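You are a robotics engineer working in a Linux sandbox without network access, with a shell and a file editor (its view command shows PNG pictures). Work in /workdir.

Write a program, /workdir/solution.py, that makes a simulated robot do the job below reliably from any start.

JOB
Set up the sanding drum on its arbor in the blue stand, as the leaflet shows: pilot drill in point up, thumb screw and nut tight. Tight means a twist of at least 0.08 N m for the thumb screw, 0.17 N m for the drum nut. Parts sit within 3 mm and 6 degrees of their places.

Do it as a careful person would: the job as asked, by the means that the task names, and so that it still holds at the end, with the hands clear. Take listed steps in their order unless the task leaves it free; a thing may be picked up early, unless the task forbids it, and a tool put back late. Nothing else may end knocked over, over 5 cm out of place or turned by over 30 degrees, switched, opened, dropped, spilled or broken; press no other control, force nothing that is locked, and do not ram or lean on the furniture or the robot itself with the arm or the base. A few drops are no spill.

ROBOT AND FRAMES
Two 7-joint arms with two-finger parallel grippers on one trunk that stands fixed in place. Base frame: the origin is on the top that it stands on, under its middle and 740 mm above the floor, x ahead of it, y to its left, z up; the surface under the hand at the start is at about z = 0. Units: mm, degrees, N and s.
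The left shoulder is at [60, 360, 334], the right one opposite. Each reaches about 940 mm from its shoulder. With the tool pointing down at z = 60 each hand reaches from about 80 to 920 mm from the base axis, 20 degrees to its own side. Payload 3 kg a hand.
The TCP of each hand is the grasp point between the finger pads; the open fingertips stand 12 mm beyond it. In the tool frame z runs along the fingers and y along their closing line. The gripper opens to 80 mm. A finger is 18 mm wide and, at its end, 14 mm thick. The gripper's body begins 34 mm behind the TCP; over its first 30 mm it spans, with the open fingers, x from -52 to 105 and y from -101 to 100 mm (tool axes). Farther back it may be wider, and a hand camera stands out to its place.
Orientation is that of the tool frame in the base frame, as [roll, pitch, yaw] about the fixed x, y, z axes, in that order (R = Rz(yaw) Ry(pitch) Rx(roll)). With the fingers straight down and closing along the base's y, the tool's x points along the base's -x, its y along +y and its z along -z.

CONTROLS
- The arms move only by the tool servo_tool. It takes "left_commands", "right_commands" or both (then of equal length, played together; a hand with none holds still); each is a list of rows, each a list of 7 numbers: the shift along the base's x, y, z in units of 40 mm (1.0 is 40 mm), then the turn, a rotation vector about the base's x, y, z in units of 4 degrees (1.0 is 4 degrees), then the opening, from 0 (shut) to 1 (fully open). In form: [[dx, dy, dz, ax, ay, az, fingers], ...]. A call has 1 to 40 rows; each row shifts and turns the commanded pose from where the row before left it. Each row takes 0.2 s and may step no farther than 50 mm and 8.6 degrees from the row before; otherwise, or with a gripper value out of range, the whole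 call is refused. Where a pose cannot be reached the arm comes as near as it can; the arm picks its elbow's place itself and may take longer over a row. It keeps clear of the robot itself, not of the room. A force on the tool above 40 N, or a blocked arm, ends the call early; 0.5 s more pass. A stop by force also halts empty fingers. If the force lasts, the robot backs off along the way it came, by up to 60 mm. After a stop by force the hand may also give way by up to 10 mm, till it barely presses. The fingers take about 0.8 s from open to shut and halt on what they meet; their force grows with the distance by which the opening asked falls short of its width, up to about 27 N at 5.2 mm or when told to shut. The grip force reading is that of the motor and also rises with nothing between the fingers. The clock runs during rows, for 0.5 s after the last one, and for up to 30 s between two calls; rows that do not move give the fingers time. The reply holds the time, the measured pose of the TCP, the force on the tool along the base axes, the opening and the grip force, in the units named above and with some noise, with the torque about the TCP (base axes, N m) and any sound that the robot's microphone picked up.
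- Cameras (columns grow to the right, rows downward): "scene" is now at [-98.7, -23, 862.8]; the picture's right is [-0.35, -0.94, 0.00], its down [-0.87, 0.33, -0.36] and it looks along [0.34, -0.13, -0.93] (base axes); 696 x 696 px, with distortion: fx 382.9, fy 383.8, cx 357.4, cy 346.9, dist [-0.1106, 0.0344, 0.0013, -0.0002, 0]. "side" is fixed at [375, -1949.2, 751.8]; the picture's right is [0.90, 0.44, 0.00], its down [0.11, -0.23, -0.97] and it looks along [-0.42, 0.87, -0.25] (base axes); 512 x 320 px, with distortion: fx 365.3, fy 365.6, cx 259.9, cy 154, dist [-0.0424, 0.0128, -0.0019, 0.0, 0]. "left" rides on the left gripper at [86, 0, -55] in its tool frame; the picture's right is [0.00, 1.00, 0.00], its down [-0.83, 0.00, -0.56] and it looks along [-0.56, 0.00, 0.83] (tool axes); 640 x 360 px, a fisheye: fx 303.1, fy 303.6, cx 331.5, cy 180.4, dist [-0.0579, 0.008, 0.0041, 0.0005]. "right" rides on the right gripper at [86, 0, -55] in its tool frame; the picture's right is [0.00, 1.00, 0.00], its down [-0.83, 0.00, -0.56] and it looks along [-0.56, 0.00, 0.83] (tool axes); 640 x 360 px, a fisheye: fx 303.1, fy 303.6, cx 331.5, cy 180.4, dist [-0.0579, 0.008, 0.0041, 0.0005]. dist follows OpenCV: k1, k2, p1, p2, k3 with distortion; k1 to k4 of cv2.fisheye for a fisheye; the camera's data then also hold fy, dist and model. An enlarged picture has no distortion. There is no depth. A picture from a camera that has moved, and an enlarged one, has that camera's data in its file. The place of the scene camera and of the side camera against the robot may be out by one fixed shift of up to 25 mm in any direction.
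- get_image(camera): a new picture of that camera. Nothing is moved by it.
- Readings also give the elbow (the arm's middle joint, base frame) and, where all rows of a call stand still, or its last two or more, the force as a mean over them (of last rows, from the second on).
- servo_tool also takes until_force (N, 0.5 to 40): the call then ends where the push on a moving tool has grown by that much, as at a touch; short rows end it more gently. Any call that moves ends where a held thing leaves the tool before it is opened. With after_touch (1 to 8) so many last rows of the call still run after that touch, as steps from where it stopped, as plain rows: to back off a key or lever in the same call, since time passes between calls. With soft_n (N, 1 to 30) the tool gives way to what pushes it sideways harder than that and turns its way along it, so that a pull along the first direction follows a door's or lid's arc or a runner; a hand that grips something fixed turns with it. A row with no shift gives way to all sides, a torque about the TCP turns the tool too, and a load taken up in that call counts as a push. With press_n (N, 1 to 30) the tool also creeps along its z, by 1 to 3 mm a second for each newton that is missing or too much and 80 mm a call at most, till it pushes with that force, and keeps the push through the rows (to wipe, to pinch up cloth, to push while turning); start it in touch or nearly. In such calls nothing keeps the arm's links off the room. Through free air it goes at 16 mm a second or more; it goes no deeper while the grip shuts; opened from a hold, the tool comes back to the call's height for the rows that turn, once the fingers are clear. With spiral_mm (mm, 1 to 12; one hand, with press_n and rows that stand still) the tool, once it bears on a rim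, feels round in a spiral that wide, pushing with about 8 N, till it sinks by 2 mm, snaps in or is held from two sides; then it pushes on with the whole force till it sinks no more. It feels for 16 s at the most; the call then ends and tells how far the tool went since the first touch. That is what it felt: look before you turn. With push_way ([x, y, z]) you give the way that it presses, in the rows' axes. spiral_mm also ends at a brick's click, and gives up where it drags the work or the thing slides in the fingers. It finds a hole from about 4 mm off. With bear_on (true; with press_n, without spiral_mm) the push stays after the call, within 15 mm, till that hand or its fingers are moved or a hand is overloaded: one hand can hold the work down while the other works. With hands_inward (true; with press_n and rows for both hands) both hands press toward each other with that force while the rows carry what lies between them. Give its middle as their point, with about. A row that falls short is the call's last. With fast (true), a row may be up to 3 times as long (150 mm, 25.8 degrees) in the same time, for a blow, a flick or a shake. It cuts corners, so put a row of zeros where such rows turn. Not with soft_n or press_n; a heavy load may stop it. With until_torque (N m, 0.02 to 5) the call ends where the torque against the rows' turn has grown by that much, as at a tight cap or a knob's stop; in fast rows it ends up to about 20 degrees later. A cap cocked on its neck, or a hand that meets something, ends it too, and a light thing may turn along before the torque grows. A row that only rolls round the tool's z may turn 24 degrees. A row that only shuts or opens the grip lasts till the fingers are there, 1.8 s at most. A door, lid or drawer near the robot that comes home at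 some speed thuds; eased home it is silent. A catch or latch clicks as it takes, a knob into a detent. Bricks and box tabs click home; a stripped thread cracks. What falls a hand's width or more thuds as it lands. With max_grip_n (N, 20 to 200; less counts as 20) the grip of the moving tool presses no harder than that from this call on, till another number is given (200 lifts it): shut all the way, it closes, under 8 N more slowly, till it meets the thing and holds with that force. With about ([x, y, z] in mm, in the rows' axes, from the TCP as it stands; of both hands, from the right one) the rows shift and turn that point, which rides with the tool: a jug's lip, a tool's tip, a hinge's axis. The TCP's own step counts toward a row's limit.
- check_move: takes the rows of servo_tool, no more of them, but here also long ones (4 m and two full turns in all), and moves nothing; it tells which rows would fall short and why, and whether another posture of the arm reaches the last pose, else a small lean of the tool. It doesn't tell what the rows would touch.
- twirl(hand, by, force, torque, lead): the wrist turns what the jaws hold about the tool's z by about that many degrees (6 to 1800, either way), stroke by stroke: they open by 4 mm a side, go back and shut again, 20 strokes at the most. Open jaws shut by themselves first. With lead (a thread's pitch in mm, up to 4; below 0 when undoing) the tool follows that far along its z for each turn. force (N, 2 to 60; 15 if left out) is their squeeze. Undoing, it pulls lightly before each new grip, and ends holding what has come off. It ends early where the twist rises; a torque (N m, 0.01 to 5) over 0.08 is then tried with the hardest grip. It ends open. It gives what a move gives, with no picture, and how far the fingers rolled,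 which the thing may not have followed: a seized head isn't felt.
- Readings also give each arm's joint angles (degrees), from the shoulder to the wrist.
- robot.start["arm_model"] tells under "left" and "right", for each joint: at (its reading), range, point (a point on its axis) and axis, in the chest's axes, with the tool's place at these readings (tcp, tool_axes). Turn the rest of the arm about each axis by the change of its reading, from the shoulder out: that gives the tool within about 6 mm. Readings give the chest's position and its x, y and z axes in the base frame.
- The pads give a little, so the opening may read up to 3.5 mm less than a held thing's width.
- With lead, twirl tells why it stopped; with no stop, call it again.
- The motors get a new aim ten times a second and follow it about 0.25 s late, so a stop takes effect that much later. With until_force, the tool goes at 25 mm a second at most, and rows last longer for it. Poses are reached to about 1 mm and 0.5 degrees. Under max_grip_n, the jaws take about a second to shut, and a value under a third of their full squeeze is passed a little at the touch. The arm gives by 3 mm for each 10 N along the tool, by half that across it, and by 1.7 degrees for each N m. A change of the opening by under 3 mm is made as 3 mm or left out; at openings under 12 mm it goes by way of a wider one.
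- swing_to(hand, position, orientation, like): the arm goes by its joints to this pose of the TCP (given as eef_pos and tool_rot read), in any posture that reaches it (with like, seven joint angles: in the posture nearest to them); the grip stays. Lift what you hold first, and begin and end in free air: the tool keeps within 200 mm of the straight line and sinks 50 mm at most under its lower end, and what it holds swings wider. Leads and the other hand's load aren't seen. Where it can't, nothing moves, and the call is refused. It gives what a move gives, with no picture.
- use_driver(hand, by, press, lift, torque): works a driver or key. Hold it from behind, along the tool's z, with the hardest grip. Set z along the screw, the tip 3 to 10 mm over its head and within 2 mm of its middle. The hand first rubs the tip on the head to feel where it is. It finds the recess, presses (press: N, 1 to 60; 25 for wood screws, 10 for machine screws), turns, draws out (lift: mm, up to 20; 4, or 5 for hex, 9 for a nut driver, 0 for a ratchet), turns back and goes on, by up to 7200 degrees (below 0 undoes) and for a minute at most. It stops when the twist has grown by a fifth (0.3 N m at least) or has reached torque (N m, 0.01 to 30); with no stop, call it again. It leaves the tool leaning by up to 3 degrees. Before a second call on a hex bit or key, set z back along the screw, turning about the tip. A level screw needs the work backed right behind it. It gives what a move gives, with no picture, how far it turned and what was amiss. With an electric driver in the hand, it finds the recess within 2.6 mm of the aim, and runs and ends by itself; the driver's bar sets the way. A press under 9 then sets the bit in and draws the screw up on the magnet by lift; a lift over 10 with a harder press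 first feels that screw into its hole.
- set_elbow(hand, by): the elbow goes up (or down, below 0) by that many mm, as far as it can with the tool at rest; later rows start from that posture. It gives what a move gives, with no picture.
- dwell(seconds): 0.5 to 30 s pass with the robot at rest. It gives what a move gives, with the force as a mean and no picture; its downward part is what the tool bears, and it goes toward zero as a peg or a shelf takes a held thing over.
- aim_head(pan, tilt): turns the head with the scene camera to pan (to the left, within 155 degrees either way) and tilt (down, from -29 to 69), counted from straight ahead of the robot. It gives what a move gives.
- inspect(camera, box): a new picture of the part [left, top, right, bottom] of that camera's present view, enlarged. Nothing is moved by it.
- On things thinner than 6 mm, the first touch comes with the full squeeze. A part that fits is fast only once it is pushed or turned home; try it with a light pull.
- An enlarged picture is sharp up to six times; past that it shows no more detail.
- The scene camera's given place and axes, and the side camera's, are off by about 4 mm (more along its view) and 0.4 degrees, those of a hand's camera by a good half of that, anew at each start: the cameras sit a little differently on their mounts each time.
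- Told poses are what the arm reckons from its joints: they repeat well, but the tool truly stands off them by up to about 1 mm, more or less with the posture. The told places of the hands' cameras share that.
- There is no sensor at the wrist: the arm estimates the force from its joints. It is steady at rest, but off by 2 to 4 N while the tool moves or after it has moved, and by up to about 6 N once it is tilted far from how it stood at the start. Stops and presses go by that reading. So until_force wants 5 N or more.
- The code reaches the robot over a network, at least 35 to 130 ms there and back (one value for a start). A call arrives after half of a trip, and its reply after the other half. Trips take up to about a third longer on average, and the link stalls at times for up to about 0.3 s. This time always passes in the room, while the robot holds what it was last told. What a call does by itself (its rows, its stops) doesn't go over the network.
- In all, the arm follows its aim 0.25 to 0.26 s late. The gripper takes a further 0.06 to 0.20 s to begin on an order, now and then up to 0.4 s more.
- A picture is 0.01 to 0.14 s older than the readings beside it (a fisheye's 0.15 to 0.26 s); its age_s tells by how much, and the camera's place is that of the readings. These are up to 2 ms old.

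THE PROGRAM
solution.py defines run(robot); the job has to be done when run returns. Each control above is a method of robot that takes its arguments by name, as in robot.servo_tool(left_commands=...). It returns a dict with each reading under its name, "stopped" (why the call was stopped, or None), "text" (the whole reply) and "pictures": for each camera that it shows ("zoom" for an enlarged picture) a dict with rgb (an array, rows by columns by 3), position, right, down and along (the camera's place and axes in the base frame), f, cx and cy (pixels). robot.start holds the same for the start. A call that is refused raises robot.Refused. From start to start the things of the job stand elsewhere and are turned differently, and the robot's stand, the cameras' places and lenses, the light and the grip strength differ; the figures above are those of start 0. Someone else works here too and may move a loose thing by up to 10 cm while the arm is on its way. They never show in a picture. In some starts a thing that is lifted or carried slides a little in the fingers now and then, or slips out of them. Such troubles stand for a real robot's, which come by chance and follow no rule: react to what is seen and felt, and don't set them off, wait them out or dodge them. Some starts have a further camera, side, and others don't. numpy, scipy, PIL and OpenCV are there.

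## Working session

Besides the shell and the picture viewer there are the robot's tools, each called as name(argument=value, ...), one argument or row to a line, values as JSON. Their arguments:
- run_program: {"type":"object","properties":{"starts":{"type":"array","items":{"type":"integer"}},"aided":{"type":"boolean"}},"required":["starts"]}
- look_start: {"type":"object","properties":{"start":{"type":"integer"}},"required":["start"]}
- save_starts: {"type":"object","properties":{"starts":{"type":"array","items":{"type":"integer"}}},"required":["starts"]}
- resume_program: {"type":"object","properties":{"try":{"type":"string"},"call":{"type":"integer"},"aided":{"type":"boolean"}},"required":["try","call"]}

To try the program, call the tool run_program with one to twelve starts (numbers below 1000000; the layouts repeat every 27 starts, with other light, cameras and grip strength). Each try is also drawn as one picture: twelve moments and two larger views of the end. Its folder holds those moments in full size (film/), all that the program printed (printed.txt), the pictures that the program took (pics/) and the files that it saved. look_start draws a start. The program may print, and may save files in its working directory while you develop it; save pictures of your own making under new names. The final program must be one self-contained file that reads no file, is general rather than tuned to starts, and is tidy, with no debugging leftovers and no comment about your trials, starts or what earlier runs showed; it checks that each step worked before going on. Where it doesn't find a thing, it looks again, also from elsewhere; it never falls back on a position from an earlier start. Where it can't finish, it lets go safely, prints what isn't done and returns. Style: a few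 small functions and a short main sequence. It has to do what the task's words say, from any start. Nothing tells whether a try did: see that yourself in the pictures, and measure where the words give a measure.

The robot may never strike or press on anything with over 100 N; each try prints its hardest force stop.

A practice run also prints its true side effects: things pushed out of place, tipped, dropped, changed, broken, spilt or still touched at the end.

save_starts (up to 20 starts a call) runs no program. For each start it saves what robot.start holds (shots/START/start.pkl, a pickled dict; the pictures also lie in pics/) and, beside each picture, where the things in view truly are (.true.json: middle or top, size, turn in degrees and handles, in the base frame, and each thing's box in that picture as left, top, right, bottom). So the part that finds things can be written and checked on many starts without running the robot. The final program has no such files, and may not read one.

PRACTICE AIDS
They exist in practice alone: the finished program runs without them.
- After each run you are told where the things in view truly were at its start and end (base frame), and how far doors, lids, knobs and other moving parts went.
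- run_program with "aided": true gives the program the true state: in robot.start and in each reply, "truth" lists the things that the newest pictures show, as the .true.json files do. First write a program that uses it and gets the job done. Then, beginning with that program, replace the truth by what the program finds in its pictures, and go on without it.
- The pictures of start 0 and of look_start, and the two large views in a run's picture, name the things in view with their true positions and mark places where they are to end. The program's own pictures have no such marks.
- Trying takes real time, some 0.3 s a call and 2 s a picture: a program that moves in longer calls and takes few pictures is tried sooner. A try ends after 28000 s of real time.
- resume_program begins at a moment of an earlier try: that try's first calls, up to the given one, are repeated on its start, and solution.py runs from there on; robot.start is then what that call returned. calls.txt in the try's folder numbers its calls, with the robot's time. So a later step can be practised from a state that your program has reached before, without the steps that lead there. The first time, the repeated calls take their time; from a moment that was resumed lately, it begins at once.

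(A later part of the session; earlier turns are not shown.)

```bash
cd /workdir && cat src/d_bench.py
```

```text
# ---------------------------------------------------------------- the bench, and getting about over it

PARTS = [ARBOR, DRILL, SCREW, WIDE_WASHER, RING, RING, RING, SLEEVE, BRASS_WASHER, NUT]
ROBOT = np.concatenate([Thing(Shape("right arm", [(88, 0), (88, 400)]), SHOULDER - 12 * X).skin()[::5],
                        Thing(Shape("left arm", [(88, 0), (88, 200), (140, 250), (140, 650)]), SHOULDER * [0.8, -1, 1]).skin()[::5],
                        Thing(Shape("post", [(55, 0), (55, 500)]), np.zeros(3)).skin()[::5]])


def hand_boxes(opening):
    """The least and greatest x, |y| and z of a finger's tip and root, the gripper's body, the camera and the wrist."""
    y = opening / 2
    return np.array([[[-9, y, -10], [9, y + 14, 12]], [[-11, y, -35], [11, y + 25, -10]], [[-22, 0, -155], [22, 101, -35]],
                     [[-52, 0, -110], [112, 18, -42]], [[-50, 0, -270], [50, 50, -103]]])


def gaps(points, p, R, boxes):
    """How far each of the hand's boxes is from the nearest of the points."""
    local = (points[norm(points - (p - 110 * R[:, 2])) < 210] - p) @ R
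    local[:, 1] = abs(local[:, 1])
    low, high = boxes.transpose(1, 0, 2)[:, :, None]
    return norm(np.maximum(np.maximum(low - local, local - high), 0)).min(1, initial=99)


def arm_gap(points, p, R, wrist, forearm):
    """How far the wrist and the forearm are from the bench, and from the nearest of the points that are not on their own arm."""
    side = unit(np.cross(p - wrist, R[:, 2]))
    balls = wrist + np.array([65 * side, -65 * side, 0 * side, -90 * forearm, -180 * forearm])
    near = points[(points[:, :2].max(1) > 150) & (norm(points - wrist) < 270)]
    return min(norm(near[:, None] - balls).min(initial=999), balls[:, 2].min()) - 58


def headroom(p, R, boxes):
    """How far those of the hand's boxes are above the bench."""
    return p[2] + ((boxes[..., ::2] * R[2, ::2]).min(1).sum(1) - boxes[:, 1, 1] * abs(R[2, 1])).min()


def risk(poses, points, opening, passing=False):
    """Nought for poses that are easy to reach and well clear of the points, infinite for impossible ones.

    At work the fingers may come close to things; in passing they have to keep well away, and have nothing between them."""
    boxes, worst = hand_boxes(opening), 0
    boxes[:2, 0, 1] *= not passing
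    for p, R in poses:
        wrist, forearm, joints = posture(p, R)
        if strain(joints) == np.inf or passing and headroom(p, R, boxes) < 40:
            return np.inf
        room = min(*gaps(points, p, R, boxes) + np.array([8, 8, 0, 0, 0]) * (not passing), headroom(p, R, boxes[2:]) + 5,
                   arm_gap(points, p, R, wrist, forearm))
        if room < 8.5:
            return np.inf
        worst = max(worst, strain(joints) + max(25 - room, 0) / 3)
    return worst


def safer_way(start, end, points, opening, step=40):
    """The corners of the safer of the way round the upper corner and the straight one, and its risk."""
    corner = (at_height(start[0], end[0][2]), start[1]) if end[0][2] > start[0][2] else (at_height(end[0], start[0][2]), end[1])
    ways = [start, corner, end], [start, end]
    risks = [risk(through(way, step), points, opening) for way in ways]
    best = int(risks[1] + 0.5 < risks[0])
    return ways[best], risks[best]


def levelled(thing, height, tilt):
    """The thing set flat on the bench, if it was seen within that height and tilt of being so."""
    if thing.fallen and abs(thing.lowest) < height and abs(thing.tilt - 90) < tilt:
        return lying(thing.shape, at_height(thing.middle, 0), bearing(thing.R[:, 2]), 90, thing.match)
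    if abs(thing.p[2]) < height and thing.tilt < tilt:
        return Thing(thing.shape, at_height(thing.p, 0), turn(Z, bearing(thing.R[:, 0])), thing.match)
    return thing


class Bench:
    """Knows where the stand, the parts and the obstacles are, and takes the hand safely among them.

    A part is loose, then placed (let go at its goal, but not checked yet), and then mounted."""

    def __init__(self, hand):
        self.hand, self.loose, self.placed, self.mounted, self.decoys, self.tried = hand, [], None, [], [], []
        self.stand, self.low, self.block, self.fixed = None, np.zeros((0, 3)), np.zeros((0, 3)), ROBOT
        self.lanes, self.first_survey, self.homes, self.hole_seen = cycle([(360, -625), (320, -675), (390, -585)]), None, {}, False

    def imagine(self, without):
        """The bench as it would be without some things."""
        other = copy(self)
        other.loose, other.mounted = ([thing for thing in things if thing not in without] for things in (self.loose, self.mounted))
        other.stand, other.placed = (None if thing in without else thing for thing in (self.stand, self.placed))
        return other

    def assembly(self):
        return [thing for thing in (self.stand, *self.mounted, self.placed) if thing]

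    def obstacles(self, without=()):
        things = self.assembly() + self.loose
        return np.concatenate([self.fixed, self.block] + [thing.skin() for thing in things if thing not in without])

    def go(self, p, R):
        """Takes the hand to a pose: directly where that is wide open, else high over everything."""
        hand, points = self.hand, self.obstacles()
        way, width = [(hand.p, hand.R), (p, R)], max(hand.width, hand.opening)
        if headroom(p, R, hand_boxes(width)[2:]) < 5:
            raise Failed("the hand would touch the bench")
        if hand.held or abs(hand.joints[2]) > 100 or risk(through(way, 13), points, width, passing=True) > 3.7:
            self.follow(through(safer_way(way[0], self.overhead(*way[0]), points, hand.width, 13)[0]), rest=0)
            self.cross(*self.overhead(p, R))
            way = safer_way((hand.p, hand.R), (p, R), points, hand.width, 13)[0]
        self.follow(through(way))
        log('short', hand.p - p, rotvec(R @ hand.R.T), posture(p, R)[2]) if not hand.is_at(p, R, 4) else 0
        if not hand.is_at(p, R, 15):
            raise Failed("the arm does not reach its aim")

    def cross(self, p, R):
        """Swings the arm into an easy posture at a pose overhead; where it finds no way, it goes by stages."""
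        hand = self.hand
        for stages in ([], [], [0.5], [0, 0.33, 0.67, 1]):
            rolls = [posture(*pose)[2][6] for pose in ((hand.p, hand.R), (p, R))]
            spots = [self.overhead(hand.p + share * (p - hand.p), down(0))[0] + 50 * Z for share in stages]
            poses = [(spot, down(bearing(spot - SHOULDER) - np.interp(share, (0, 1), rolls))) for spot, share in zip(spots, stages)]
            try:
                for pose in (*poses, (p, R)):
                    if stopped := hand.note(swing(hand.robot, "right", *pose, posture(*pose)[2])):
                        raise Failed(stopped)
                return
            except hand.robot.Refused:
                log('REFUSED', stages, hand.p, p, posture(p, R)[2])
                with suppress(hand.robot.Refused):
                    hand.note(hand.robot.set_elbow(hand="right", by=200))
        raise Failed("the arm finds no way to its aim")

    def overhead(self, p, R):
        """A pose high over the bench, near the given one, that is easy to reach."""
        outward = np.array([max(p[0], 220), p[1], 0]) - SHOULDER
        height = 295 + (max(self.hand.held.p[2] - 15, 0) if self.hand.held else 0)
        spots = [at_height(SHOULDER + unit(outward) * (np.clip(norm(outward), 300, 440) + more), height) for more in range(0, 121, 40)]
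        return min(spots, key=lambda spot: max(strain(posture(spot, R)[2]), 0.5)), R

    def follow(self, poses, **options):
        if stopped := self.hand.play(poses, **options):
            raise Failed(stopped)

    def view(self, point, radius, others=(), apart=42, slope=58, side=None):
        """A picture of the point from about that slope, and from that side or one well apart from those of the other views."""
        hand, choices, points = self.hand, [], self.obstacles()
        around = points[norm((points - point)[:, :2]) > max(25, radius - 15)] - point
        around = around[norm(around) < 150]
        leans = *range(-15, 50, 15), *[90] * (side is not None)
        for yaw, lean, offset in product(range(-90, 270, 20), leans, ((0, 0, 95), (0, 0, 150), (0, 0, 220), (-70, 0, 55))):
            R, distance = down(yaw, lean), norm(offset - hand.eye)
            p = point - R @ offset
            sight = unit(p + R @ hand.eye - point)
            nearest = min([apart] + [angle_between(sight, view.origin - point) for view in others])
            hidden = ((around @ sight > 10) & (norm(np.cross(around, sight)) < 12)).any()
            wish = (apart - nearest) / 4 + abs(90 - angle_between(sight, Z) - slope) / 6 + max(distance / 40, radius / 4 - distance / 12)
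            wish += 0 if side is None else angle_between(sight * [1, 1, 0], side) / 4
            choices.append((wish + 10 * hidden + norm(rotvec(R @ hand.R.T)) / 90, p, R))
        best, width = (np.inf,), max(hand.width, hand.opening)
        for cost, p, R in sorted(choices, key=lambda choice: choice[0]):
            cost += 3 * risk([(p, R)], points, width, passing=True) if cost < best[0] else 0
            cost += safer_way((p, R), self.overhead(p, R), points, width)[1] if cost < best[0] else 0
            best = min(best, (cost, p, R), key=lambda choice: choice[0])
        if best[0] == np.inf:
            raise Failed("there is no room to look")
        self.go(*best[1:])
        return hand.look(point, radius)

    def views(self, point, radius, slope=58):
        first = self.view(point, radius, slope=slope)
        return [first, self.view(point, radius, [first], slope=slope)]

    def survey(self):
        """Looks the whole bench over, and notes the obstacles and the parts that are not mounted yet."""
        hand, views, (x, first) = self.hand, [], next(self.lanes)
        for y in range(first, first + 801, 160):
            self.go(np.array([x, y, 375.0]), down(90, 10))
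            middle = hand.lens["cx"], hand.lens["cy"]
            views += [hand.enlarge(middle, box) for box in ([-0.73, -0.55, 0.035, 0.215], [-0.035, -0.55, 0.73, 0.215])]
        if not self.stand:
            self.find_stand(Survey(views))
            for view in views:
                view.correct(hand.mount)
        survey = Survey(views)
        self.low, tall = survey.obstacles(self.stand.p[0] + 110)
        self.fixed = np.concatenate([ROBOT, tall])
        self.find_parts(survey)
        self.first_survey = self.first_survey or Survey(views)

    def find_stand(self, survey):
        """Finds the stand, and learns from six views of it how the camera sits on its mount."""
        for stand in sorted(survey.rated(survey.search(STAND)), key=lambda thing: -thing.match)[:2]:
            top, views = at_height(stand.p, STAND.height), []
            lean = np.interp(norm(at_height(top, 0) - SHOULDER), (190, 250), (35, 20))
            for roll, distance in ((-100, 70), (-100, 150), (0, 150), (0, 70), (100, 70), (100, 150)):
                R = down(bearing(top - SHOULDER), lean) @ turn(Z, roll)
                self.go(top - distance * R[:, 2], R)
                views.append(self.hand.look(top, 26))
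            stand = max((fit(Thing(STAND, at_height(top, 0), turn(Z, yaw)), views[:1], [3, 3, 3, 0, 0, 8]) for yaw in (-110, -90, -70)),
                        key=lambda thing: thing.match)
            stands = [fit(Thing(STAND, at_height(top, 0), stand.R), [view], [3, 3, 3, 0, 0, 2]) for view in views]
            log('stands', [round(one.match, 2) for one in stands], bearing(stand.R[:, 0]))
            if np.median([one.match for one in stands]) > 0.3:
                self.hand.mount, place = camera_mount(views, stands)
                self.stand = Thing(STAND, place, turn(Z, np.median([wrap(bearing(one.R[:, 0]) + 90, 60) for one in stands]) - 90))
                log('stand', self.stand, self.hand.mount)
                return
        raise Failed("the stand was not found")

    def find_parts(self, survey):
        found = [refit(thing, survey.showing(thing)) for thing in self.loose if thing.shape is not DRILL]
        self.loose = []
        for shape in filter(self.lacks, FLOORS):
            found += survey.rated(filter(self.is_likely, survey.search(shape)))
        self.adopt(found)
        for screw in self.all(SCREW) * self.lacks(DRILL):
            self.find_drill(screw)
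        for shape in filter(self.lacks, RESTS if self.first_survey else ()):
            guesses = list(filter(self.is_likely, survey.fallen(shape, self.first_survey)))
            self.adopt(survey.rated(thing for thing in guesses if thing.match > 0.6 * guesses[0].match))

    def is_likely(self, thing):
        """Whether a part could be there: near its place in the block, or round the stand; a fallen one on the bench or the block."""
        to_fixed, to_block = (norm((points - thing.middle)[:, :2]).min(initial=99) for points in (self.fixed, self.block))
        if thing.fallen and thing.shape in RESTS:
            fits = to_fixed > 12 and (thing.lowest < 22 or to_block < 5)
        else:
            fits = thing.p[2] > -6 and norm(thing.p - self.homes.get(thing.shape, thing.p)) < 110
        return fits and (abs(thing.middle - self.stand.p) < 430).all()

    def adopt(self, found):
        """Takes the best of the things found for the parts that are lacking."""
        for thing in sorted(filter(self.is_likely, found), key=lambda thing: -thing.match):
            rivals = [other for other in self.loose if other.shape is not BRASS_WASHER or thing.shape is not RING] + [self.stand]
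            rivals = rivals * (not thing.fallen) + [one for one in self.decoys if (one.shape, one.fallen) == (thing.shape, thing.fallen)]
            vacant = all(norm((thing.middle - other.middle)[:2]) > 12 for other in rivals)
            least = 0.3 if thing.fallen else 0.68 if thing.shape is SCREW and self.homes else 0.45
            if vacant and thing.match > least and self.lacks(thing.shape):
                self.loose.append(levelled(thing, 3.5, 7))
                self.fixed = self.fixed[norm(self.fixed - thing.middle) > (thing.shape.radius + 25) * (thing.shape.height < 5)]
                for height in range(0, int(thing.shape.height) if thing.fallen else 1, 4):
                    self.low = self.low[norm((self.low - thing.at(height))[:, :2]) > thing.shape.radius + 5]
                log('found', thing)

    def find_drill(self, screw):
        """The drill stands in the same block as the thumb screw, and hardly shows from above."""
        around, wary = np.mgrid[-75:76:10, -75:76:10].reshape(2, -1).T, self.imagine(without=())
        wary.block = columns(screw.p[:2] + around[norm(around) < 75], 112)
        self.adopt([drill_near(screw.p, wary.views(at_height(screw.p, 65), 90, slope=50))])
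        for drill in self.all(DRILL):
            along = turn(Z, bearing(drill.p - screw.p))[:2, :2]
            self.block = columns(drill.p[:2] + np.mgrid[-70:71:5, -20:21:5].reshape(2, -1).T @ along.T, BLOCK_TOP)
            self.homes = self.homes or {DRILL: drill.p, SCREW: screw.p}

    def lacks(self, shape):
        return len(self.all(shape)) < PARTS[len(self.mounted):].count(shape)

    def all(self, shape):
        return [thing for thing in self.loose if thing.shape is shape]
```

```bash
cd /workdir && cat src/e_handling.py
```

```text
# ---------------------------------------------------------------- picking up and putting down

# For each shape: its width between the pads, and how far above its bottom the fingertips go.
HOLDS = {ARBOR: (16, 90), DRILL: (6, 79), SCREW: (18, 14.6), WIDE_WASHER: (46.8, 0.4), RING: (37.6, 2), SLEEVE: (43, 26),
         BRASS_WASHER: (34, 0.4), NUT: (23.8, 3), FINGERTIPS: (13, 0)}
PAD = np.mgrid[-9:10, 0:1, -6:13].reshape(3, -1).T
YAWS, LEANS = np.arange(0, 360, 10), (0, 10, -10, 20, -20, 25, 30, 35, 40, 45, 50)

# For things that have fallen: the hand's leans, the tilt at which the long ones lie, and how far up their axes they may be held.
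TIPPING = -25, -20, -10, 0, 10, 20, 30, 40, 45
RESTING_TILT, GRIP_POINTS = {ARBOR: 82, DRILL: 90, SCREW: 66}, {ARBOR: (74, 95), DRILL: (60, 90, 20), SCREW: (23, 12)}


def opening_for(shape):
    return HOLDS[shape][0] + 11


def held_at(shape, yaw, lean):
    """The shape in the tool's frame, when the fingers come at it with that yaw and lean."""
    R = down(yaw, lean)
    pad = PAD @ R.T
    lift = HOLDS[shape][1] - pad[:, 2].min()
    touching = pad[pad[:, 2] + lift < shape.height]
    return Thing(shape, np.zeros(3)).within(at_height(-touching.mean(0), lift), R)


def held_across(thing, height, yaw, lean):
    """A fallen thing in the tool's frame, when the fingers come with that yaw and lean at the point so far up its axis."""
    R, point = down(yaw, lean), thing.at(height)
    pad = PAD @ R.T
    lift = max(max(1.05 * thing.lowest, 0) + 0.4 - pad[:, 2].min(), point[2] - pad[:, 2].mean())
    touching = pad[abs(pad[:, 2] + lift - point[2]) < 5]
    return thing.within(at_height(point - touching.mean(0), lift), R)


def tool_for(held, thing, height=0):
    """The tool's pose that has the held shape so high over the thing's place."""
    R = thing.R @ held.R.T
    return thing.p + height * thing.up - R @ held.p, R


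def opening_over(thing, held):
    """The opening for going down on a thing, which may lie askew between the fingers if it has fallen."""
    if not thing.fallen:
        return opening_for(thing.shape)
    p, R = tool_for(held, thing)
    x, y, _ = ((thing.skin() - p) @ R).T
    return 2 * abs(y[abs(x) < 13]).max() + 9


def hover(held, thing, gap):
    """The pose from which the fingers go down to the thing; close to the arm's base they come along their own line."""
    p, R = tool_for(held, thing)
    slant = np.interp(norm((p - SHOULDER)[:2]), (200, 260), (1, 0)) * (thing.shape not in IN_BLOCK and thing.p[2] < 20)
    depth = 2 * thing.shape.radius if thing.fallen else thing.shape.height - HOLDS[thing.shape][1]
    return p + (depth + gap) * unit((1 - slant) * thing.up - slant * R[:, 2]), R


def pick_risk(bench, thing, held, points):
    p, R = tool_for(held, thing)
    opening, above = opening_over(thing, held), hover(held, thing, 42)
    boxes, close = hand_boxes(opening), risk([(p, R), hover(held, thing, 20), above], points, opening)
    if headroom(p, R, boxes[:1]) < -0.2 or close == np.inf:
        return np.inf
    clutter = np.maximum(5 - gaps(bench.low, p, R, boxes), 0) @ [1, 0, 3, 3, 3]
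    tried = sum(norm(rotvec(R @ other.T)) < 25 for other in bench.tried)
    return clutter + 4 * tried + max(close, safer_way(above, bench.overhead(*above), points, opening)[1])


def lookout(held, goal, height):
    """A pose beside the goal from which the camera sees it steeply, past the held thing."""
    p, R = tool_for(held, goal, height)
    aside = max(86 * norm(R[:2, 0]) - 55 * R[2, 0] - 35, 28)
    return p - aside * np.cross(goal.R[:, 2], R[:, 1]) * goal.R[2, 2], R


def place_risks(bench, held, goal, stroke=0):
    """The risk of putting the held shape at the goal, for each way round; stroke is how far it must be free to turn."""
    points = bench.obstacles(without=bench.assembly() if goal.p[2] > 30 else ())
    risks = [risk([tool_for(held, goal.spun(yaw)), tool_for(held, goal.spun(yaw), 50), lookout(held, goal.spun(yaw), 95)], points,
                  opening_for(held.shape)) for yaw in YAWS]
    return maximum_filter(risks, stroke // 10 + 1, mode="wrap")


def plan_grip(bench, thing, goal, spin_costs=0, stroke=0):
    """The hold that is safest for both picking the thing up and putting it at the goal, or None; and its cost."""
    best, points = (None, np.inf), bench.obstacles(without=[thing])
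    for lean in LEANS:
        if abs(lean) / 4 < best[1]:
            places = place_risks(bench.imagine(without=[thing]), held_at(thing.shape, 0, lean), goal, stroke)
            for yaw in range(0, 360, 5):
                held = held_at(thing.shape, yaw, lean)
                askew = (0, 3, 9, np.inf)[abs(yaw % 60 - 30) // 10] if thing.shape is NUT else 0
                cost = abs(lean) / 4 + askew + (np.roll(places, -yaw // 10) + spin_costs).min()
                if cost < best[1]:
                    cost += pick_risk(bench, thing, held, points) + norm(rotvec(tool_for(held, thing)[1] @ bench.hand.R.T)) / 360
                    best = min(best, (held, cost), key=lambda choice: choice[1])
    log('plan', thing.shape.name, best[1], best[0] and angle_between(best[0].R[:, 2], -Z))
    return best


def laying_lean(held):
    """The hand's lean for laying a thing down, a long one flat and a short one upright, and how many degrees then lack."""
    lean, tilt = bearing([-held.R[2, 2], held.R[0, 2]]), RESTING_TILT.get(held.shape, 0)
    wishes = wrap(lean + np.array([-tilt, tilt]), 360 if tilt else 180)
    leans = np.clip(wishes, TIPPING[0], TIPPING[-1])
    return min(zip(leans, abs(wishes - leans)), key=lambda choice: choice[1])


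def plan_rescue(bench, thing):
    """The hold on a fallen thing with which the hand can best stand it up again, or else take it into the open; or None."""
    shape, points, others = thing.shape, bench.obstacles(without=[thing]), bench.imagine(without=[thing])
    best, goal, skews = (None, np.inf), spot_for(bench, shape), range(0, 91 if shape is SCREW else 51, 10)
    for skew, height, lean, side in product(skews, GRIP_POINTS.get(shape, [shape.height / 2]), TIPPING, (0, 180)):
        square = held_across(thing, height, bearing(thing.R[:, 2]) + side, lean)
        for sign in (1, -1):
            held = held_across(thing, height, bearing(thing.R[:, 2]) + side + sign * skew, lean)
            cost = laying_lean(held if thing.tilt > 150 else square)[1] + skew * (thing.tilt < 150) / 2
            cost += pick_risk(bench, thing, held, points) if cost < best[1] else 0
            if cost < best[1] and shape in RESTING_TILT:
                cost += 50 if skew and shape is SCREW else min(place_risks(others, square, goal).min(), 50)
            best = min(best, (held, cost), key=lambda choice: choice[1])
    log('rescue', shape.name, best[1], best[0] and bearing([-best[0].R[2, 2], best[0].R[0, 2]]), best[0] and best[0].R[1, 2], best[0] and best[0].p)
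    return best[0]


def examine(bench, thing):
    """Looks closely at a loose thing from two sides and corrects its pose."""
    views = bench.views(thing.at((0.5 if thing.fallen else 0.7) * thing.shape.height), 14 + thing.body.size)
    seen = refit(thing, views)
    log('examined', seen)
    if seen.match < (0.35 if thing.fallen or thing.shape is SCREW else 0.22) or not bench.is_likely(seen):
        bench.decoys.append(thing)
        raise Failed(f"the {thing.shape.name} is not where it was seen")
    if (flat := levelled(seen, 1.5, 3)) is not seen:
        seen = fit(flat, views, [0.5, 0.5, 0, 0, 0, 0.5 * seen.fallen])
    if seen.shape is DRILL and seen.fallen:
        seen = point_on_top(seen, views)
    thing.p, thing.R, thing.match = seen.p, seen.R, seen.match


def take_hold(bench, thing, held):
    """Goes over the thing, looks once more, and shuts the fingers on it."""
    hand, shape = bench.hand, thing.shape
    bench.tried.append(tool_for(held, thing)[1])
    hand.opening = opening_over(thing, held)
    bench.go(*hover(held, thing, 42))
    bench.follow(line((hand.p, hand.R), hover(held, thing, 20), 15))
    view = hand.look(thing.at(0.7 * shape.height), 12 + shape.size)
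    seen = fit(thing, [view], [1, 1, 0, 0, 0, 0], np.eye(3) if thing.fallen else thing.R)
    log('last look', seen, seen.match / (thing.match + 1e-3), seen.p - thing.p)
    if seen.match < 0.45 * thing.match and thing in bench.loose:
        raise Failed(f"the {shape.name} has moved")
    if norm(seen.p - thing.p) < 2:
        seen.p = (seen.p + thing.p) / 2
    hand.settle(*hover(held, seen, 6))
    to_touch = 2 * (seen.middle[2] < 3.1)
    for _ in range(2):
        short = hand.feel_to(*tool_for(held, seen, -to_touch)) - to_touch
        log('short', short)
        if short < 2:
            break
    else:
        raise Failed(f"something is in the fingers' way at the {shape.name}")
    if to_touch or short > 0.7:
        hand.move(hand.p + 0.7 * seen.up)
    hand.grip(0, 20 if shape in (RING, SLEEVE) else 200)
    hand.held, hand.seen = seen.within(hand.p, hand.R), None
    if is_square(hand):
        hand.held = squared(hand.held, Z @ hand.R * (50 < seen.tilt < 150 and seen.fallen))
    log('gripped', hand.width, hand.held.p)
    check_hold(hand)


def squared(held, vertical):
    """The held thing as flat pads leave it: midway between them, turned about that axis to lie along them, the nut by its flats."""
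    held = held.moved(np.zeros(3), turn(vertical, -wrap(bearing([np.cross(Y, vertical) @ held.R[:, 2], held.R[1, 2]]), 180)))
    held.p[1] = 0
    return held.spun(wrap(bearing(Y @ held.R), 60) * (held.shape is NUT))


def pick(bench, thing, held):
    hand = bench.hand
    take_hold(bench, thing, held)
    bench.loose.remove(thing)
    origin = hand.held.moved(hand.p, hand.R)
    if thing.shape in IN_BLOCK and not thing.fallen:
        bench.homes[thing.shape] = origin.p
    bench.follow(line((hand.p, hand.R), hover(held, origin, 30), 12))
    check_grip(hand)


def is_square(hand):
    """Whether the fingers lie flat on what they hold; the nut or a fallen knob may be caught by its corners."""
    return hand.width < HOLDS[hand.held.shape][0] + 1.2


def check_grip(hand):
    shape = hand.held.shape
    if hand.opening or not -5 < hand.width - HOLDS[shape][0] < {NUT: 4.5, SCREW: 9}.get(shape, 1.2):
        hand.held = None
        raise Failed(f"the {shape.name} is not between the fingers")


def check_hold(hand):
    """Looks how the thing sits between the fingers, and takes in any clear change since the last look; it may have slid down."""
    check_grip(hand)
    shape, middle = hand.held.shape, 0.5 * hand.held.shape.height
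    squeezed = np.diag([1, min((hand.width + 1.2) / HOLDS[shape][0], 1), 1])
    before = hand.seen or hand.held.moved(np.zeros(3), squeezed)
    view = hand.look(hand.held.moved(hand.p, hand.R).at(middle), 12 + shape.size)
    tilt, axes = 0.5 if shape.height > 50 else 2, hand.R if shape is SCREW else down(bearing(hand.R[:, 1]) - 90)
    near, far = (fit(before.moved(hand.p, hand.R), [view], [doubt if shape is SCREW else 0.6, 0.3, 1.5 * doubt, 0.3, tilt * doubt, 0], axes)
                 for doubt in (0.6, 2.5))
    seen = (far if far.match > max(near.match + 0.06, 0.3) else near).within(hand.p, hand.R)
    shift, angle = seen.at(middle) - before.at(middle), angle_between(seen.R[:, 2], before.R[:, 2])
    change = max(norm(np.cross(shift, unit(before.at(middle) - hand.eye))) / 0.8, angle / (0.7 + tilt))
    if seen.match < 0.15:
        return
    if change > (1 if hand.seen else 2) and shape is not DRILL:
        hand.held = Thing(shape, hand.held.p + seen.p - before.p, seen.R @ np.linalg.inv(before.R) @ hand.held.R, seen.match)
    if change > 1 or not hand.seen:
        hand.seen = seen
    log('in hand', hand.held.moved(hand.p, hand.R), 'change', change, shift, angle, near.match, far.match, 'w', hand.width, hand)


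def gap_to(hand, goal):
    """How far the held thing still is from its goal, along the goal's axis."""
    return (hand.held.moved(hand.p, hand.R).p - goal.p) @ goal.R[:, 2]


def slide_in(hand, goal, height=0, slack=2, twists=()):
    """Brings the held thing down to that height over its goal; where it catches, tries the twists and then a spiral."""
    axis = goal.R[:, 2]
    press = dict(rest=4, press_n=7, push_way=(-axis).tolist())
    hand.feel_to(*tool_for(hand.held, goal, height))
    log('slid', gap_to(hand, goal) - height)
    for angle in (*twists, None):
        caught = gap_to(hand, goal)
        if caught < height + slack:
            break
        if angle:
            hand.move(*tool_for(hand.held, goal.spun(angle), caught), **press)
        else:
            hand.play([], spiral_mm=3, **press)
        if height + slack < gap_to(hand, goal) < caught - 1.5:
            hand.feel_to(hand.p + (height - gap_to(hand, goal)) * axis)
        log('twisted', angle, gap_to(hand, goal) - height)
    check_grip(hand)
    return gap_to(hand, goal) < height + slack


def let_go(bench):
    """Opens the fingers and draws them back."""
    hand = bench.hand
    held, thing = hand.held, hand.held.moved(hand.p, hand.R)
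    hand.grip(max(opening_for(held.shape), hand.width + 8))
    hand.held = None
    bench.follow(line((hand.p, hand.R), hover(held, thing, 45), 15))


def free_spots(bench):
    """The clearest places on the bench within easy reach, out of the way of the hand that turns the thumb screw; the best first."""
    cells = BENCH[::12, ::12].reshape(-1, 2)
    x, y = (cells - bench.stand.p[:2]).T
    aside = ((abs(x) > 140) | (y > 0) | (y < -240)) & (np.hypot(x, y) > 190) & (np.hypot(x, y) < 400)
    cells = cells[aside & (abs(norm(cells - SHOULDER[:2]) - 440) < 120) & (cells[:, 0] > 150)]
    points = np.concatenate([bench.low, bench.obstacles()])
    near, tall = (cKDTree(some[:, :2]).query(cells)[0] for some in (points, points[points[:, 2] > 50]))
    room, spots = np.minimum(near, 0.4 * tall), []
    enough = 0.6 * room.max()
    while room.max() >= enough:
        spots.append(at_height(cells[room.argmax()], 0))
        room[norm(cells - spots[-1][:2]) < 70] = -1
    return spots


def spot_for(bench, shape):
    """Just over the place where a part can be put down."""
    return Thing(shape, 4 * Z + (bench.homes[shape] if shape in IN_BLOCK else free_spots(bench)[0]))


def lay_down(bench):
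    """Lays the held thing on a free spot, turned so that it is easy to pick up and stand up again."""
    hand, shape, points = bench.hand, bench.hand.held.shape, bench.obstacles()
    best, boxes, lean = (np.inf,), hand_boxes(opening_for(shape)), laying_lean(hand.held)[0]
    for share, (rank, spot), yaw in product((1, 0.7, 0), enumerate(free_spots(bench)), YAWS):
        cost, R = rank + 40 * (1 - share), down(yaw, share * lean)
        thing = hand.held.moved(np.zeros(3), R)
        p = spot - at_height(thing.middle, min(thing.lowest, headroom(0 * Z, R, boxes[:1]) - 1))
        thing = lying(shape, spot, bearing(thing.R[:, 2]), RESTING_TILT.get(shape, 0))
        if cost < best[0]:
            cost += risk([(p, R), (p + 45 * Z, R)], points, opening_for(shape)) + 3 * max(5 - gaps(bench.low, p, R, boxes).min(), 0)
        if cost < best[0] and thing.fallen:
            again = held_across(thing, GRIP_POINTS[shape][0], bearing(thing.R[:, 2]) + 180, TIPPING[0])
            cost += min(pick_risk(bench, thing, again, points), 20)
        best = min(best, (cost, p, R, thing), key=lambda choice: choice[0])
    if best[0] == np.inf:
        raise Failed(f"there is no room to lay the {shape.name} down")
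    _, p, R, thing = best
    bench.go(p + 45 * Z, R)
    hand.move(p + 15 * Z, R, step=15)
    hand.feel_to(p, R)
    check_grip(hand)
    let_go(bench)
    bench.loose.append(thing)
    log('laid down', thing, best[0])


def put_down(bench):
    """Stands the held thing on a free spot, or back in the block; where that does not work, lays it down."""
    hand, in_block = bench.hand, bench.hand.held.shape in IN_BLOCK
    goal = spot_for(bench, hand.held.shape)
    risks = place_risks(bench, hand.held, goal) + 0.1 * (YAWS > 0)
    if risks.min() < np.inf and is_square(hand):
        goal = goal.spun(YAWS[risks.argmin()])
        bench.go(*tool_for(hand.held, goal, 45))
        check_hold(hand)
        hand.settle(*tool_for(hand.held, goal, BLOCK_TOP + 6 - goal.p[2] if in_block else 11))
        if slide_in(hand, goal, -7, 10 if in_block else 20):
            let_go(bench)
            bench.loose.append(goal.moved(-4 * Z))
            log('put down', goal)
            return
        hand.move(*tool_for(hand.held, goal, 45), step=15)
    lay_down(bench)


def set_aside(bench, thing):
    examine(bench, thing)
    held = plan_rescue(bench, thing) if thing.fallen else plan_grip(bench, thing, spot_for(bench, thing.shape))[0]
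    if not held:
        raise Failed(f"the {thing.shape.name} cannot be gripped")
    pick(bench, thing, held)
    put_down(bench)


def is_threaded(bench):
    """Whether the held thing is round the drill or the spindle, so that lifting it might pull the arbor out of the stand."""
    thing = bench.hand.held.moved(bench.hand.p, bench.hand.R)
    return bool(bench.mounted) and thing.shape not in IN_BLOCK and norm((thing.p - bench.stand.p)[:2]) < 8 and thing.p[2] < 195


def back_off(bench):
    """After a mishap: draws the hand back, and puts down what comes with it."""
    hand = bench.hand
    for _ in range(3):
        with suppress(Failed):
            if hand.held:
                check_grip(hand)
                if is_threaded(bench) or bench.placed and hand.feel_to(hand.p + 60 * (hand.R @ hand.held.R)[:, 2]) > 55:
                    return let_go(bench)
                bench.placed = None
                return put_down(bench)
    hand.grip(max(hand.width + 10, 30))
    hand.held = None
    hand.feel_to(hand.p + 40 * unit(Z * -hand.R[2, 2] - 0.3 * hand.R[:, 2]))
```

```bash
cd /workdir && cat src/f_steps.py
```

```text
# ---------------------------------------------------------------- the job

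# The leaflet's steps: each part, and its height over the arbor's lower end.
STEPS = [(ARBOR, 0), (DRILL, 34), (SCREW, 42), (WIDE_WASHER, 58.5), (RING, 61.5), (RING, 73.5), (RING, 85.5), (SLEEVE, 61.5),
         (BRASS_WASHER, 97.5), (NUT, 100.5)]
ARBOR_SEAT, HOLE_HEIGHT, DRILL_POINT = 55, 42, 144
STACKED = WIDE_WASHER, RING, SLEEVE, BRASS_WASHER
STROKE, SCREW_TWIST = {SCREW: 40, NUT: 80}, 0.08


def side_hole(arbor, yaw=0):
    return Thing(SIDE_HOLE, arbor.at(HOLE_HEIGHT), arbor.R @ turn(Z, yaw) @ turn(Y, 90))


def hole_contrast(hole, view):
    """How much brighter the lower half of the ring round the hole is than both the hole and the hub."""
    if not view.shows(hole.at(13), 60) or abs(wrap(bearing(hole.R[:, 2]) - bearing(view.origin - hole.p))) > 52:
        return np.nan
    angle = np.radians(np.arange(-100, 101, 5))
    arcs = [np.c_[r * np.cos(a), r * np.sin(a), np.sqrt(out ** 2 - (r * np.sin(a)) ** 2)]
            for r, a, out in ((4.1, angle, 13.6), (1.2, angle, 13), (7, 0.7 * angle, 13))]
    points = np.array(arcs)[:, None] + np.outer([-0.7, 0.2, 1.1], X)[:, None]
    u, v = np.moveaxis(view.pixels(hole.p + points @ hole.R.T).round().astype(int), -1, 0)
    ring, core, hub = colours(view.rgb[v, u])[..., 0]
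    return np.minimum(ring - [core, hub], 0.45).mean(-1).min(0).max()


def turn_to_hole(bench, arbor, side=None):
    """Looks round the arbor for its side hole and turns its x axis there, or else to the side least seen; tells which."""
    views, contrast = [], np.zeros(180)
    while len(views) < 5 and contrast.max() < 0.2:
        views.append(bench.view(arbor.at(HOLE_HEIGHT), 28, views, apart=75, slope=35, side=None if views else side))
        seen = fit(arbor, views[-1:], [0.7, 0.7, 0, 0, 0, 0])
        contrast = np.fmax(contrast, [hole_contrast(side_hole(seen, yaw), views[-1]) for yaw in range(0, 360, 2)])
        log('hole', contrast.max(), wrap(2 * contrast.argmax() + bearing(arbor.R[:, 0])), seen)
    sights = np.array([arbor.R @ turn(Z, yaw) @ (X + Z / 2) for yaw in range(0, 360, 2)])
    unseen = np.min([angle_between(sights, view.origin - arbor.at(HOLE_HEIGHT)) for view in views], 0)
    clear = contrast.max() >= 0.2
    arbor.R = arbor.spun(2 * gaussian_filter1d(contrast ** 3 if clear else contrast + unseen / 200, 4, mode="wrap").argmax()).R
    return clear


def goal_of(bench, shape, seat):
    """Where a part belongs, what holds it there, and how far along its axis it is clear of that."""
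    if shape is ARBOR:
        return Thing(ARBOR, bench.stand.at(ARBOR_SEAT), bench.stand.R), bench.stand, 36
    spindle = Thing(SPINDLE, at_height(bench.mounted[0].p, ARBOR_SEAT), bench.stand.R)
    if shape is SCREW:
        return Thing(SCREW, side_hole(spindle).at(3), side_hole(spindle).R), side_hole(spindle), 18
    return Thing(shape, spindle.at(seat)), spindle, 110 if shape is DRILL else DRILL_POINT + 4 - seat


def deepest(held, goal, holder):
    """How far over its goal the fingers have to leave a part, so that they stay clear of the stand and the drill's point."""
    if held.shape in (ARBOR, DRILL, SCREW):
        return 2.5 if held.shape is SCREW else -1.5
    upright = -held.R[2, 2]
    return max(holder.at(DRILL_POINT)[2] - (33 - 3 * np.sqrt(max(1 - upright ** 2, 0)) + held.p[2]) / upright - goal.p[2], 0)


def spin_costs(shape):
    """The arbor goes in six ways; one that is not the right one has to be made up for later."""
    return np.where(YAWS % 60, np.inf, 8 * abs(wrap(YAWS)) / 60) if shape is ARBOR else 0


def plan(bench, thing, goal):
    """The best hold for taking the thing to its goal, and its cost."""
    return plan_grip(bench, thing, goal, spin_costs(thing.shape), STROKE.get(thing.shape, 0))


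def clear_the_stand(bench):
    """Finds the parts, and sets aside those that would be hard to get at with the arbor and the drill in the stand."""
    bench.survey()
    for thing in [thing for thing in bench.loose if thing.shape not in (ARBOR, *IN_BLOCK)]:
        later = bench.imagine(without=[other for other in bench.loose if other is not thing])
        later.mounted = [Thing(DRUM, bench.stand.at(ARBOR_SEAT))]
        cost = plan(later, thing, Thing(thing.shape, bench.stand.at(160)))[1]
        if cost > 13 and cost > 5 + plan_grip(bench, thing, spot_for(bench, thing.shape))[1] and thing in bench.loose:
            set_aside(bench, uncover(bench, thing))


def covers(bench, thing):
    """The parts that lie on a thing."""
    return [other for other in bench.loose if (other.p[2], other.shape.height) > (thing.p[2], thing.shape.height)
            and not thing.fallen and norm((other.p - thing.p)[:2]) < other.shape.radius + thing.shape.radius - 4]


def uncover(bench, thing):
    for cover in covers(bench, thing):
        set_aside(bench, cover)
    return thing


def choose(bench, goal):
    """The loose part for the goal that lies freest; if there is none, it may be under another, or at the goal already."""
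    if bench.all(goal.shape):
        return uncover(bench, min(bench.all(goal.shape), key=lambda one: len(covers(bench, one)) - one.match))
    for thing in [thing for thing in bench.loose if thing.shape.height < 5 < thing.p[2] and goal.shape.height < 15]:
        set_aside(bench, thing)
    bench.decoys, bench.placed = [], goal
    raise Failed(f"no {goal.shape.name} was found")


def make_room(bench, thing, goal):
    """Sets aside the part that keeps the hand from the thing or its goal, or else the thing itself, for a better hold."""
    others = [other for other in bench.loose if other is not thing and other.shape not in IN_BLOCK]
    for other in sorted(others, key=lambda one: min(norm(one.p - thing.p), norm(one.p - goal.p))):
        if plan(bench.imagine(without=[other]), thing, goal)[0]:
            return set_aside(bench, other)
    set_aside(bench, max(others, key=lambda one: one.shape.height) if thing.shape in IN_BLOCK else thing)


def fetch(bench, goal):
    """Picks up the part that belongs at the goal, and returns the goal turned to suit the hand."""
    for _ in range(5):
        thing = choose(bench, goal)
        if thing.fallen:
            set_aside(bench, thing)
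            continue
        if thing.p[2] < 40:
            examine(bench, thing)
            if goal.shape is ARBOR:
                bench.hole_seen = turn_to_hole(bench, thing)
        held, _ = plan(bench, thing, goal)
        if held:
            pick(bench, thing, held)
            risks = place_risks(bench, bench.hand.held, goal, STROKE.get(goal.shape, 0)) + spin_costs(goal.shape)
            log('place risks', risks.min(), YAWS[risks.argmin()], (risks < 99).sum())
            if risks.min() < 99 and is_square(bench.hand):
                return goal.spun(YAWS[risks.argmin()])
            put_down(bench)
        else:
            make_room(bench, thing, goal)
    raise Failed(f"there is no room to take the {goal.shape.name} to its place")


def aim(bench, goal, holder, height):
    """Lines the held thing up so high over its goal, going by a last look at it and at the holder; returns the true goal."""
    hand = bench.hand
    bench.go(*lookout(hand.held, goal, height + 8))
    check_hold(hand)
    seen = fit(holder, [hand.look(holder.at(holder.shape.height), 12 + holder.shape.radius)], [1.2, 1.2, 0, 0, 0, 0], holder.R)
    log('holder', seen, seen.p - holder.p)
    if seen.match > 0.18:
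        goal = goal.moved(seen.p - holder.p)
    hand.move(*tool_for(hand.held, goal, height + 8), rest=0)
    hand.settle(*tool_for(hand.held, goal, height))
    return goal


def put_in(bench, place, holder, clear):
    """Fetches a part and slides it to its place, with a new aim if it catches early; returns the goal as the hand sees it."""
    hand, shape, goal = bench.hand, place.shape, fetch(bench, place)
    twists = [sign * angle for angle in range(5, 31, 5) for sign in (1, -1) if shape is ARBOR]
    for _ in range(3):
        aimed = aim(bench, goal, holder, clear)
        bench.placed = goal
        if shape in (*STACKED, NUT):
            mouth = tool_for(hand.held, aimed, (shape.height if shape is SLEEVE else holder.at(SPINDLE.height)[2] - goal.p[2]) + 2)
            if hand.feel_to(*mouth) < 2:
                hand.settle(*mouth)
        if slide_in(hand, aimed, deepest(hand.held, aimed, holder), {ARBOR: 8, DRILL: 40, SCREW: 4, NUT: 9}.get(shape, 6), twists):
            return aimed
        if is_threaded(bench):
            break
        hand.feel_to(hand.p + (clear - gap_to(hand, aimed)) * aimed.R[:, 2])
        bench.placed = None
    raise Failed(f"the {shape.name} does not go into its place")


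def press_down(bench, holder):
    """Pushes a part that has caught on the spindle down with both fingertips."""
    hand, goal = bench.hand, Thing(FINGERTIPS, holder.at(90))
    costs = np.array([place_risks(bench, held_at(FINGERTIPS, 0, lean), goal) + abs(lean) / 4 for lean in LEANS])
    lean, yaw = np.unravel_index(costs.argmin(), costs.shape)
    tips, goal = held_at(FINGERTIPS, 0, LEANS[lean]), goal.spun(YAWS[yaw])
    hand.opening = opening_for(FINGERTIPS)
    bench.go(*tool_for(tips, goal, 75))
    hand.settle(*tool_for(tips, goal, 60))
    for force in (8, 20):
        short = hand.feel_to(*tool_for(tips, goal, deepest(tips, goal, holder)), force=force)
        log('pressed', short)
    hand.move(*tool_for(tips, goal, 75), step=15)


def take_again(bench, goal, holder):
    """Takes hold of a part that is on its way into place, and pushes it on; returns the goal turned to suit the hand."""
    caught = bench.placed
    height = max((caught.p - goal.p) @ goal.R[:, 2], deepest(held_at(goal.shape, 0, 0), goal, holder))
    thing = Thing(goal.shape, goal.at(height), goal.R @ turn(Z, bearing(caught.R[:, 0] @ goal.R)), caught.match)
    held, _ = plan_grip(bench.imagine(without=bench.assembly()), thing, thing, np.where(YAWS, np.inf, 0), STROKE.get(goal.shape, 0))
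    if not held:
        raise Failed(f"the {goal.shape.name} cannot be gripped again")
    take_hold(bench, thing, held)
    goal = Thing(goal.shape, goal.p, (bench.hand.R @ bench.hand.held.R))
    slide_in(bench.hand, goal, deepest(bench.hand.held, goal, holder), 9)
    return goal


def screw_home(bench, goal, lowest):
    """Turns the held thing clockwise, stroke by stroke and pushing lightly, until it is tight.

    The knob then slips between the pads, and half of its twist is still there to be read when the wrist has come to rest.
    The nut's corners force the pads apart, which takes twice the twist that it needs."""
    hand, shape, height = bench.hand, goal.shape, gap_to(bench.hand, goal)
    free = place_risks(bench, hand.held, goal) < 9
    back, forth = (10 * sign * max(np.argmin([*np.roll(free, -(sign < 0))[::sign][:10], False]) - 1, 3) for sign in (1, -1))

    def arc(first, last, height):
        angles = np.linspace(first, last, int(abs(last - first) / 7.5) + 2)
        return [tool_for(hand.held, goal.spun(angle), height) for angle in angles]
    bench.follow(arc(0, back, height))
    start, turned, twists = back, 0, []
    for stroke in range(70):
        end = forth + 10 * (stroke % 4 if shape is NUT else 0)
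        poses = arc(start, end, height)
        hand.play([0], rest=0, max_grip_n=40 if shape is NUT else 200)
        square = is_square(hand)
        stopped = hand.play([*arc(start, end, height - 1.5)[:-1], poses[-1]], start=poses[0], rest=0)
        loaded, forced = hand.torque, square and not is_square(hand)
        log('width', square, hand.width)
        hand.grip(opening_for(shape) - 3)
        if stopped:
            hand.settle(*poses[0])
            continue
        turned, twists = turned + start - end, [*twists, (loaded - hand.torque) @ goal.R[:, 2]]
        log('stroke', stroke, start, end, 'twist', twists[-1], forced, hand.held.moved(hand.p, hand.R).p - goal.p)
        if forced if shape is NUT else turned > 1800 and 2 * np.mean(twists[-8:]) > SCREW_TWIST:
            return True
        start = end + max((back - end) // 60, 1) * 60 - 20 * (stroke % 3) * (not square) if shape is NUT else back
        height = max(height - 0.5, lowest)
        bench.follow(arc(end, start, height), start=poses[-1], rest=0)
    raise Failed(f"the {shape.name} does not get tight")


def look_for(bench, goal, clear):
    """Looks from two sides for the part at its goal or on its way there; None if it is not there."""
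    shape, axis, goal = goal.shape, goal.R[:, 2], goal.spun(bearing(bench.placed.R[:, 0] @ goal.R))
    if shape is DRILL:
        thing, heights = Thing(DRILL_END, goal.p), np.zeros(1)
    else:
        thing, heights = goal, np.arange(-14 if shape is RING else -4, clear, 0.5)
    middle = thing.at(min(heights.mean(), 15) + thing.shape.outside[:, 1].mean())
    views = bench.views(middle, 18 + thing.shape.size, slope=35)
    tries = []
    for one in [thing.spun(angle) for angle in (range(0, 60, 10) if shape is NUT else [0])]:
        rating = sum(agreement(one, view, 0.4, 1)[0](np.pad(np.outer(heights, axis), [(0, 0), (0, 3)])) for view in views)
        tries.append((rating.max(), one.moved(heights[rating.argmax()] * axis)))
    seen = fit(max(tries, key=lambda one: one[0])[1], views, [0.7, 0.7, 0.7 * (shape is not DRILL), 0.7, 0.7, 3 * (shape is NUT)], goal.R)
    log('confirm', seen, (seen.p - goal.p) @ goal.R)
    if seen.match > {DRILL: 0.13, RING: 0.18}.get(shape, 0.35) and (seen.p - goal.p) @ axis > -4:
        return seen


def faces_right(bench, arbor):
    """Whether the seated arbor's side hole faces the hand that is to turn the thumb screw; else its x axis tells where it may be."""
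    def sixths():
        return round(bearing(arbor.R[:, 0] @ bench.stand.R) / 60)
    turned = sixths()
    if turned == 0:
        clear = turn_to_hole(bench, arbor, bench.stand.R[:, 0])
        turned = sixths() if clear else 0 if bench.hole_seen else sixths() or 2
        bench.hole_seen |= clear
    arbor.R = bench.stand.R @ turn(Z, 60 * turned)
    return turned == 0


def is_home(thing, place, holder):
    """Whether a part is in its place, or so far down the spindle that the next ones will push it there."""
    sunk = thing.shape in STACKED and thing.at(thing.shape.height)[2] < holder.at(102)[2]
    return sunk or (thing.p - place.p) @ place.R[:, 2] < (2 if thing.shape is SCREW else 3)


def check_place(bench, place, holder, clear):
    """The part as it is seen at or near its place, or None; one that may hang on the spindle is pushed down first."""
    seen = look_for(bench, place, clear)
    if place.shape in STACKED and not (seen and is_home(seen, place, holder)) or place.shape is NUT and not seen:
        press_down(bench, holder)
        seen = look_for(bench, place, clear)
    return seen


def mount(bench, shape, seat):
    """One step of the leaflet, checked by looking, and tried anew after each mishap."""
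    place, holder, clear = goal_of(bench, shape, seat)
    bench.tried, lost, tight = [], False, False
    for _ in range(14):
        try:
            if bench.placed:
                bench.placed = check_place(bench, place, holder, clear)
                lost = not bench.placed
            if bench.placed and is_home(bench.placed, place, holder) and (tight or shape not in STROKE):
                if shape is not ARBOR or faces_right(bench, bench.placed):
                    bench.mounted, bench.placed = [*bench.mounted, bench.placed], None
                    return
                bench.loose, bench.placed = [*bench.loose, bench.placed], None
            if lost:
                bench.survey()
                lost = False
            if not (bench.placed and shape in STACKED):
                goal = take_again(bench, place, holder) if bench.placed else put_in(bench, place, holder, clear)
                tight = shape in STROKE and screw_home(bench, goal, deepest(bench.hand.held, goal, holder))
                let_go(bench)
        except Failed as failure:
            print("Trying again:", failure)
            back_off(bench)
            lost = not bench.placed
    raise Failed(f"the {shape.name} could not be mounted")


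def centre_arbor(bench):
    """Tightening the nut leaves the arbor at one end of its play in the socket; a grip on the thumb screw turns it back."""
    hand, held, goal = bench.hand, held_at(SCREW, 0, 0), goal_of(bench, SCREW, 0)[0]
    take_hold(bench, goal, held)
    hand.settle(*tool_for(held, goal))
    let_go(bench)
    seen = fit(goal, [hand.look(goal.at(19), 24)], [0, 1, 0.3, 0, 0, 0], goal.R)
    log('centred', seen, (seen.p - goal.p) @ goal.R)
    if abs((seen.p - goal.p) @ goal.R[:, 1]) > 1.2:
        raise Failed("the arbor stands askew in its socket")


def insist(step, bench):
    """Does a step, and tries it anew after a mishap."""
    for tries_left in (3, 2, 1, 0):
        try:
            return step(bench)
        except Failed as failure:
            if not tries_left:
                raise
            print("Trying again:", failure)
            back_off(bench)


def park_left(robot):
    """Takes the left hand out of the right one's way."""
    p, R = pose_in(robot.start, "left")
    robot.servo_tool(left_commands=rows_through([(p, R), *line((p, R), (np.array([400.0, 330, 400]), R))], FULL_OPENING))
    swing(robot, "left", np.array([130.0, 800, 400]), down(80), [-80, -10, 0, 125, 0, 65, 0])


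def run(robot):
    park_left(robot)
    bench = Bench(Hand(robot))
    try:
        bench.hand.move(np.array([400, bench.hand.p[1], 380]))
        insist(clear_the_stand, bench)
        for shape, seat in STEPS:
            mount(bench, shape, seat)
        insist(centre_arbor, bench)
        print("The sanding drum is set up.")
    except Failed as failure:
        back_off(bench)
        print(f"Stopped: {failure}. Not done:", ", ".join(shape.name for shape in PARTS[len(bench.mounted):]) or "centring the arbor")
    with suppress(Failed):
        bench.go(*bench.overhead(np.array([400, -450, 0]), down(0)))
```

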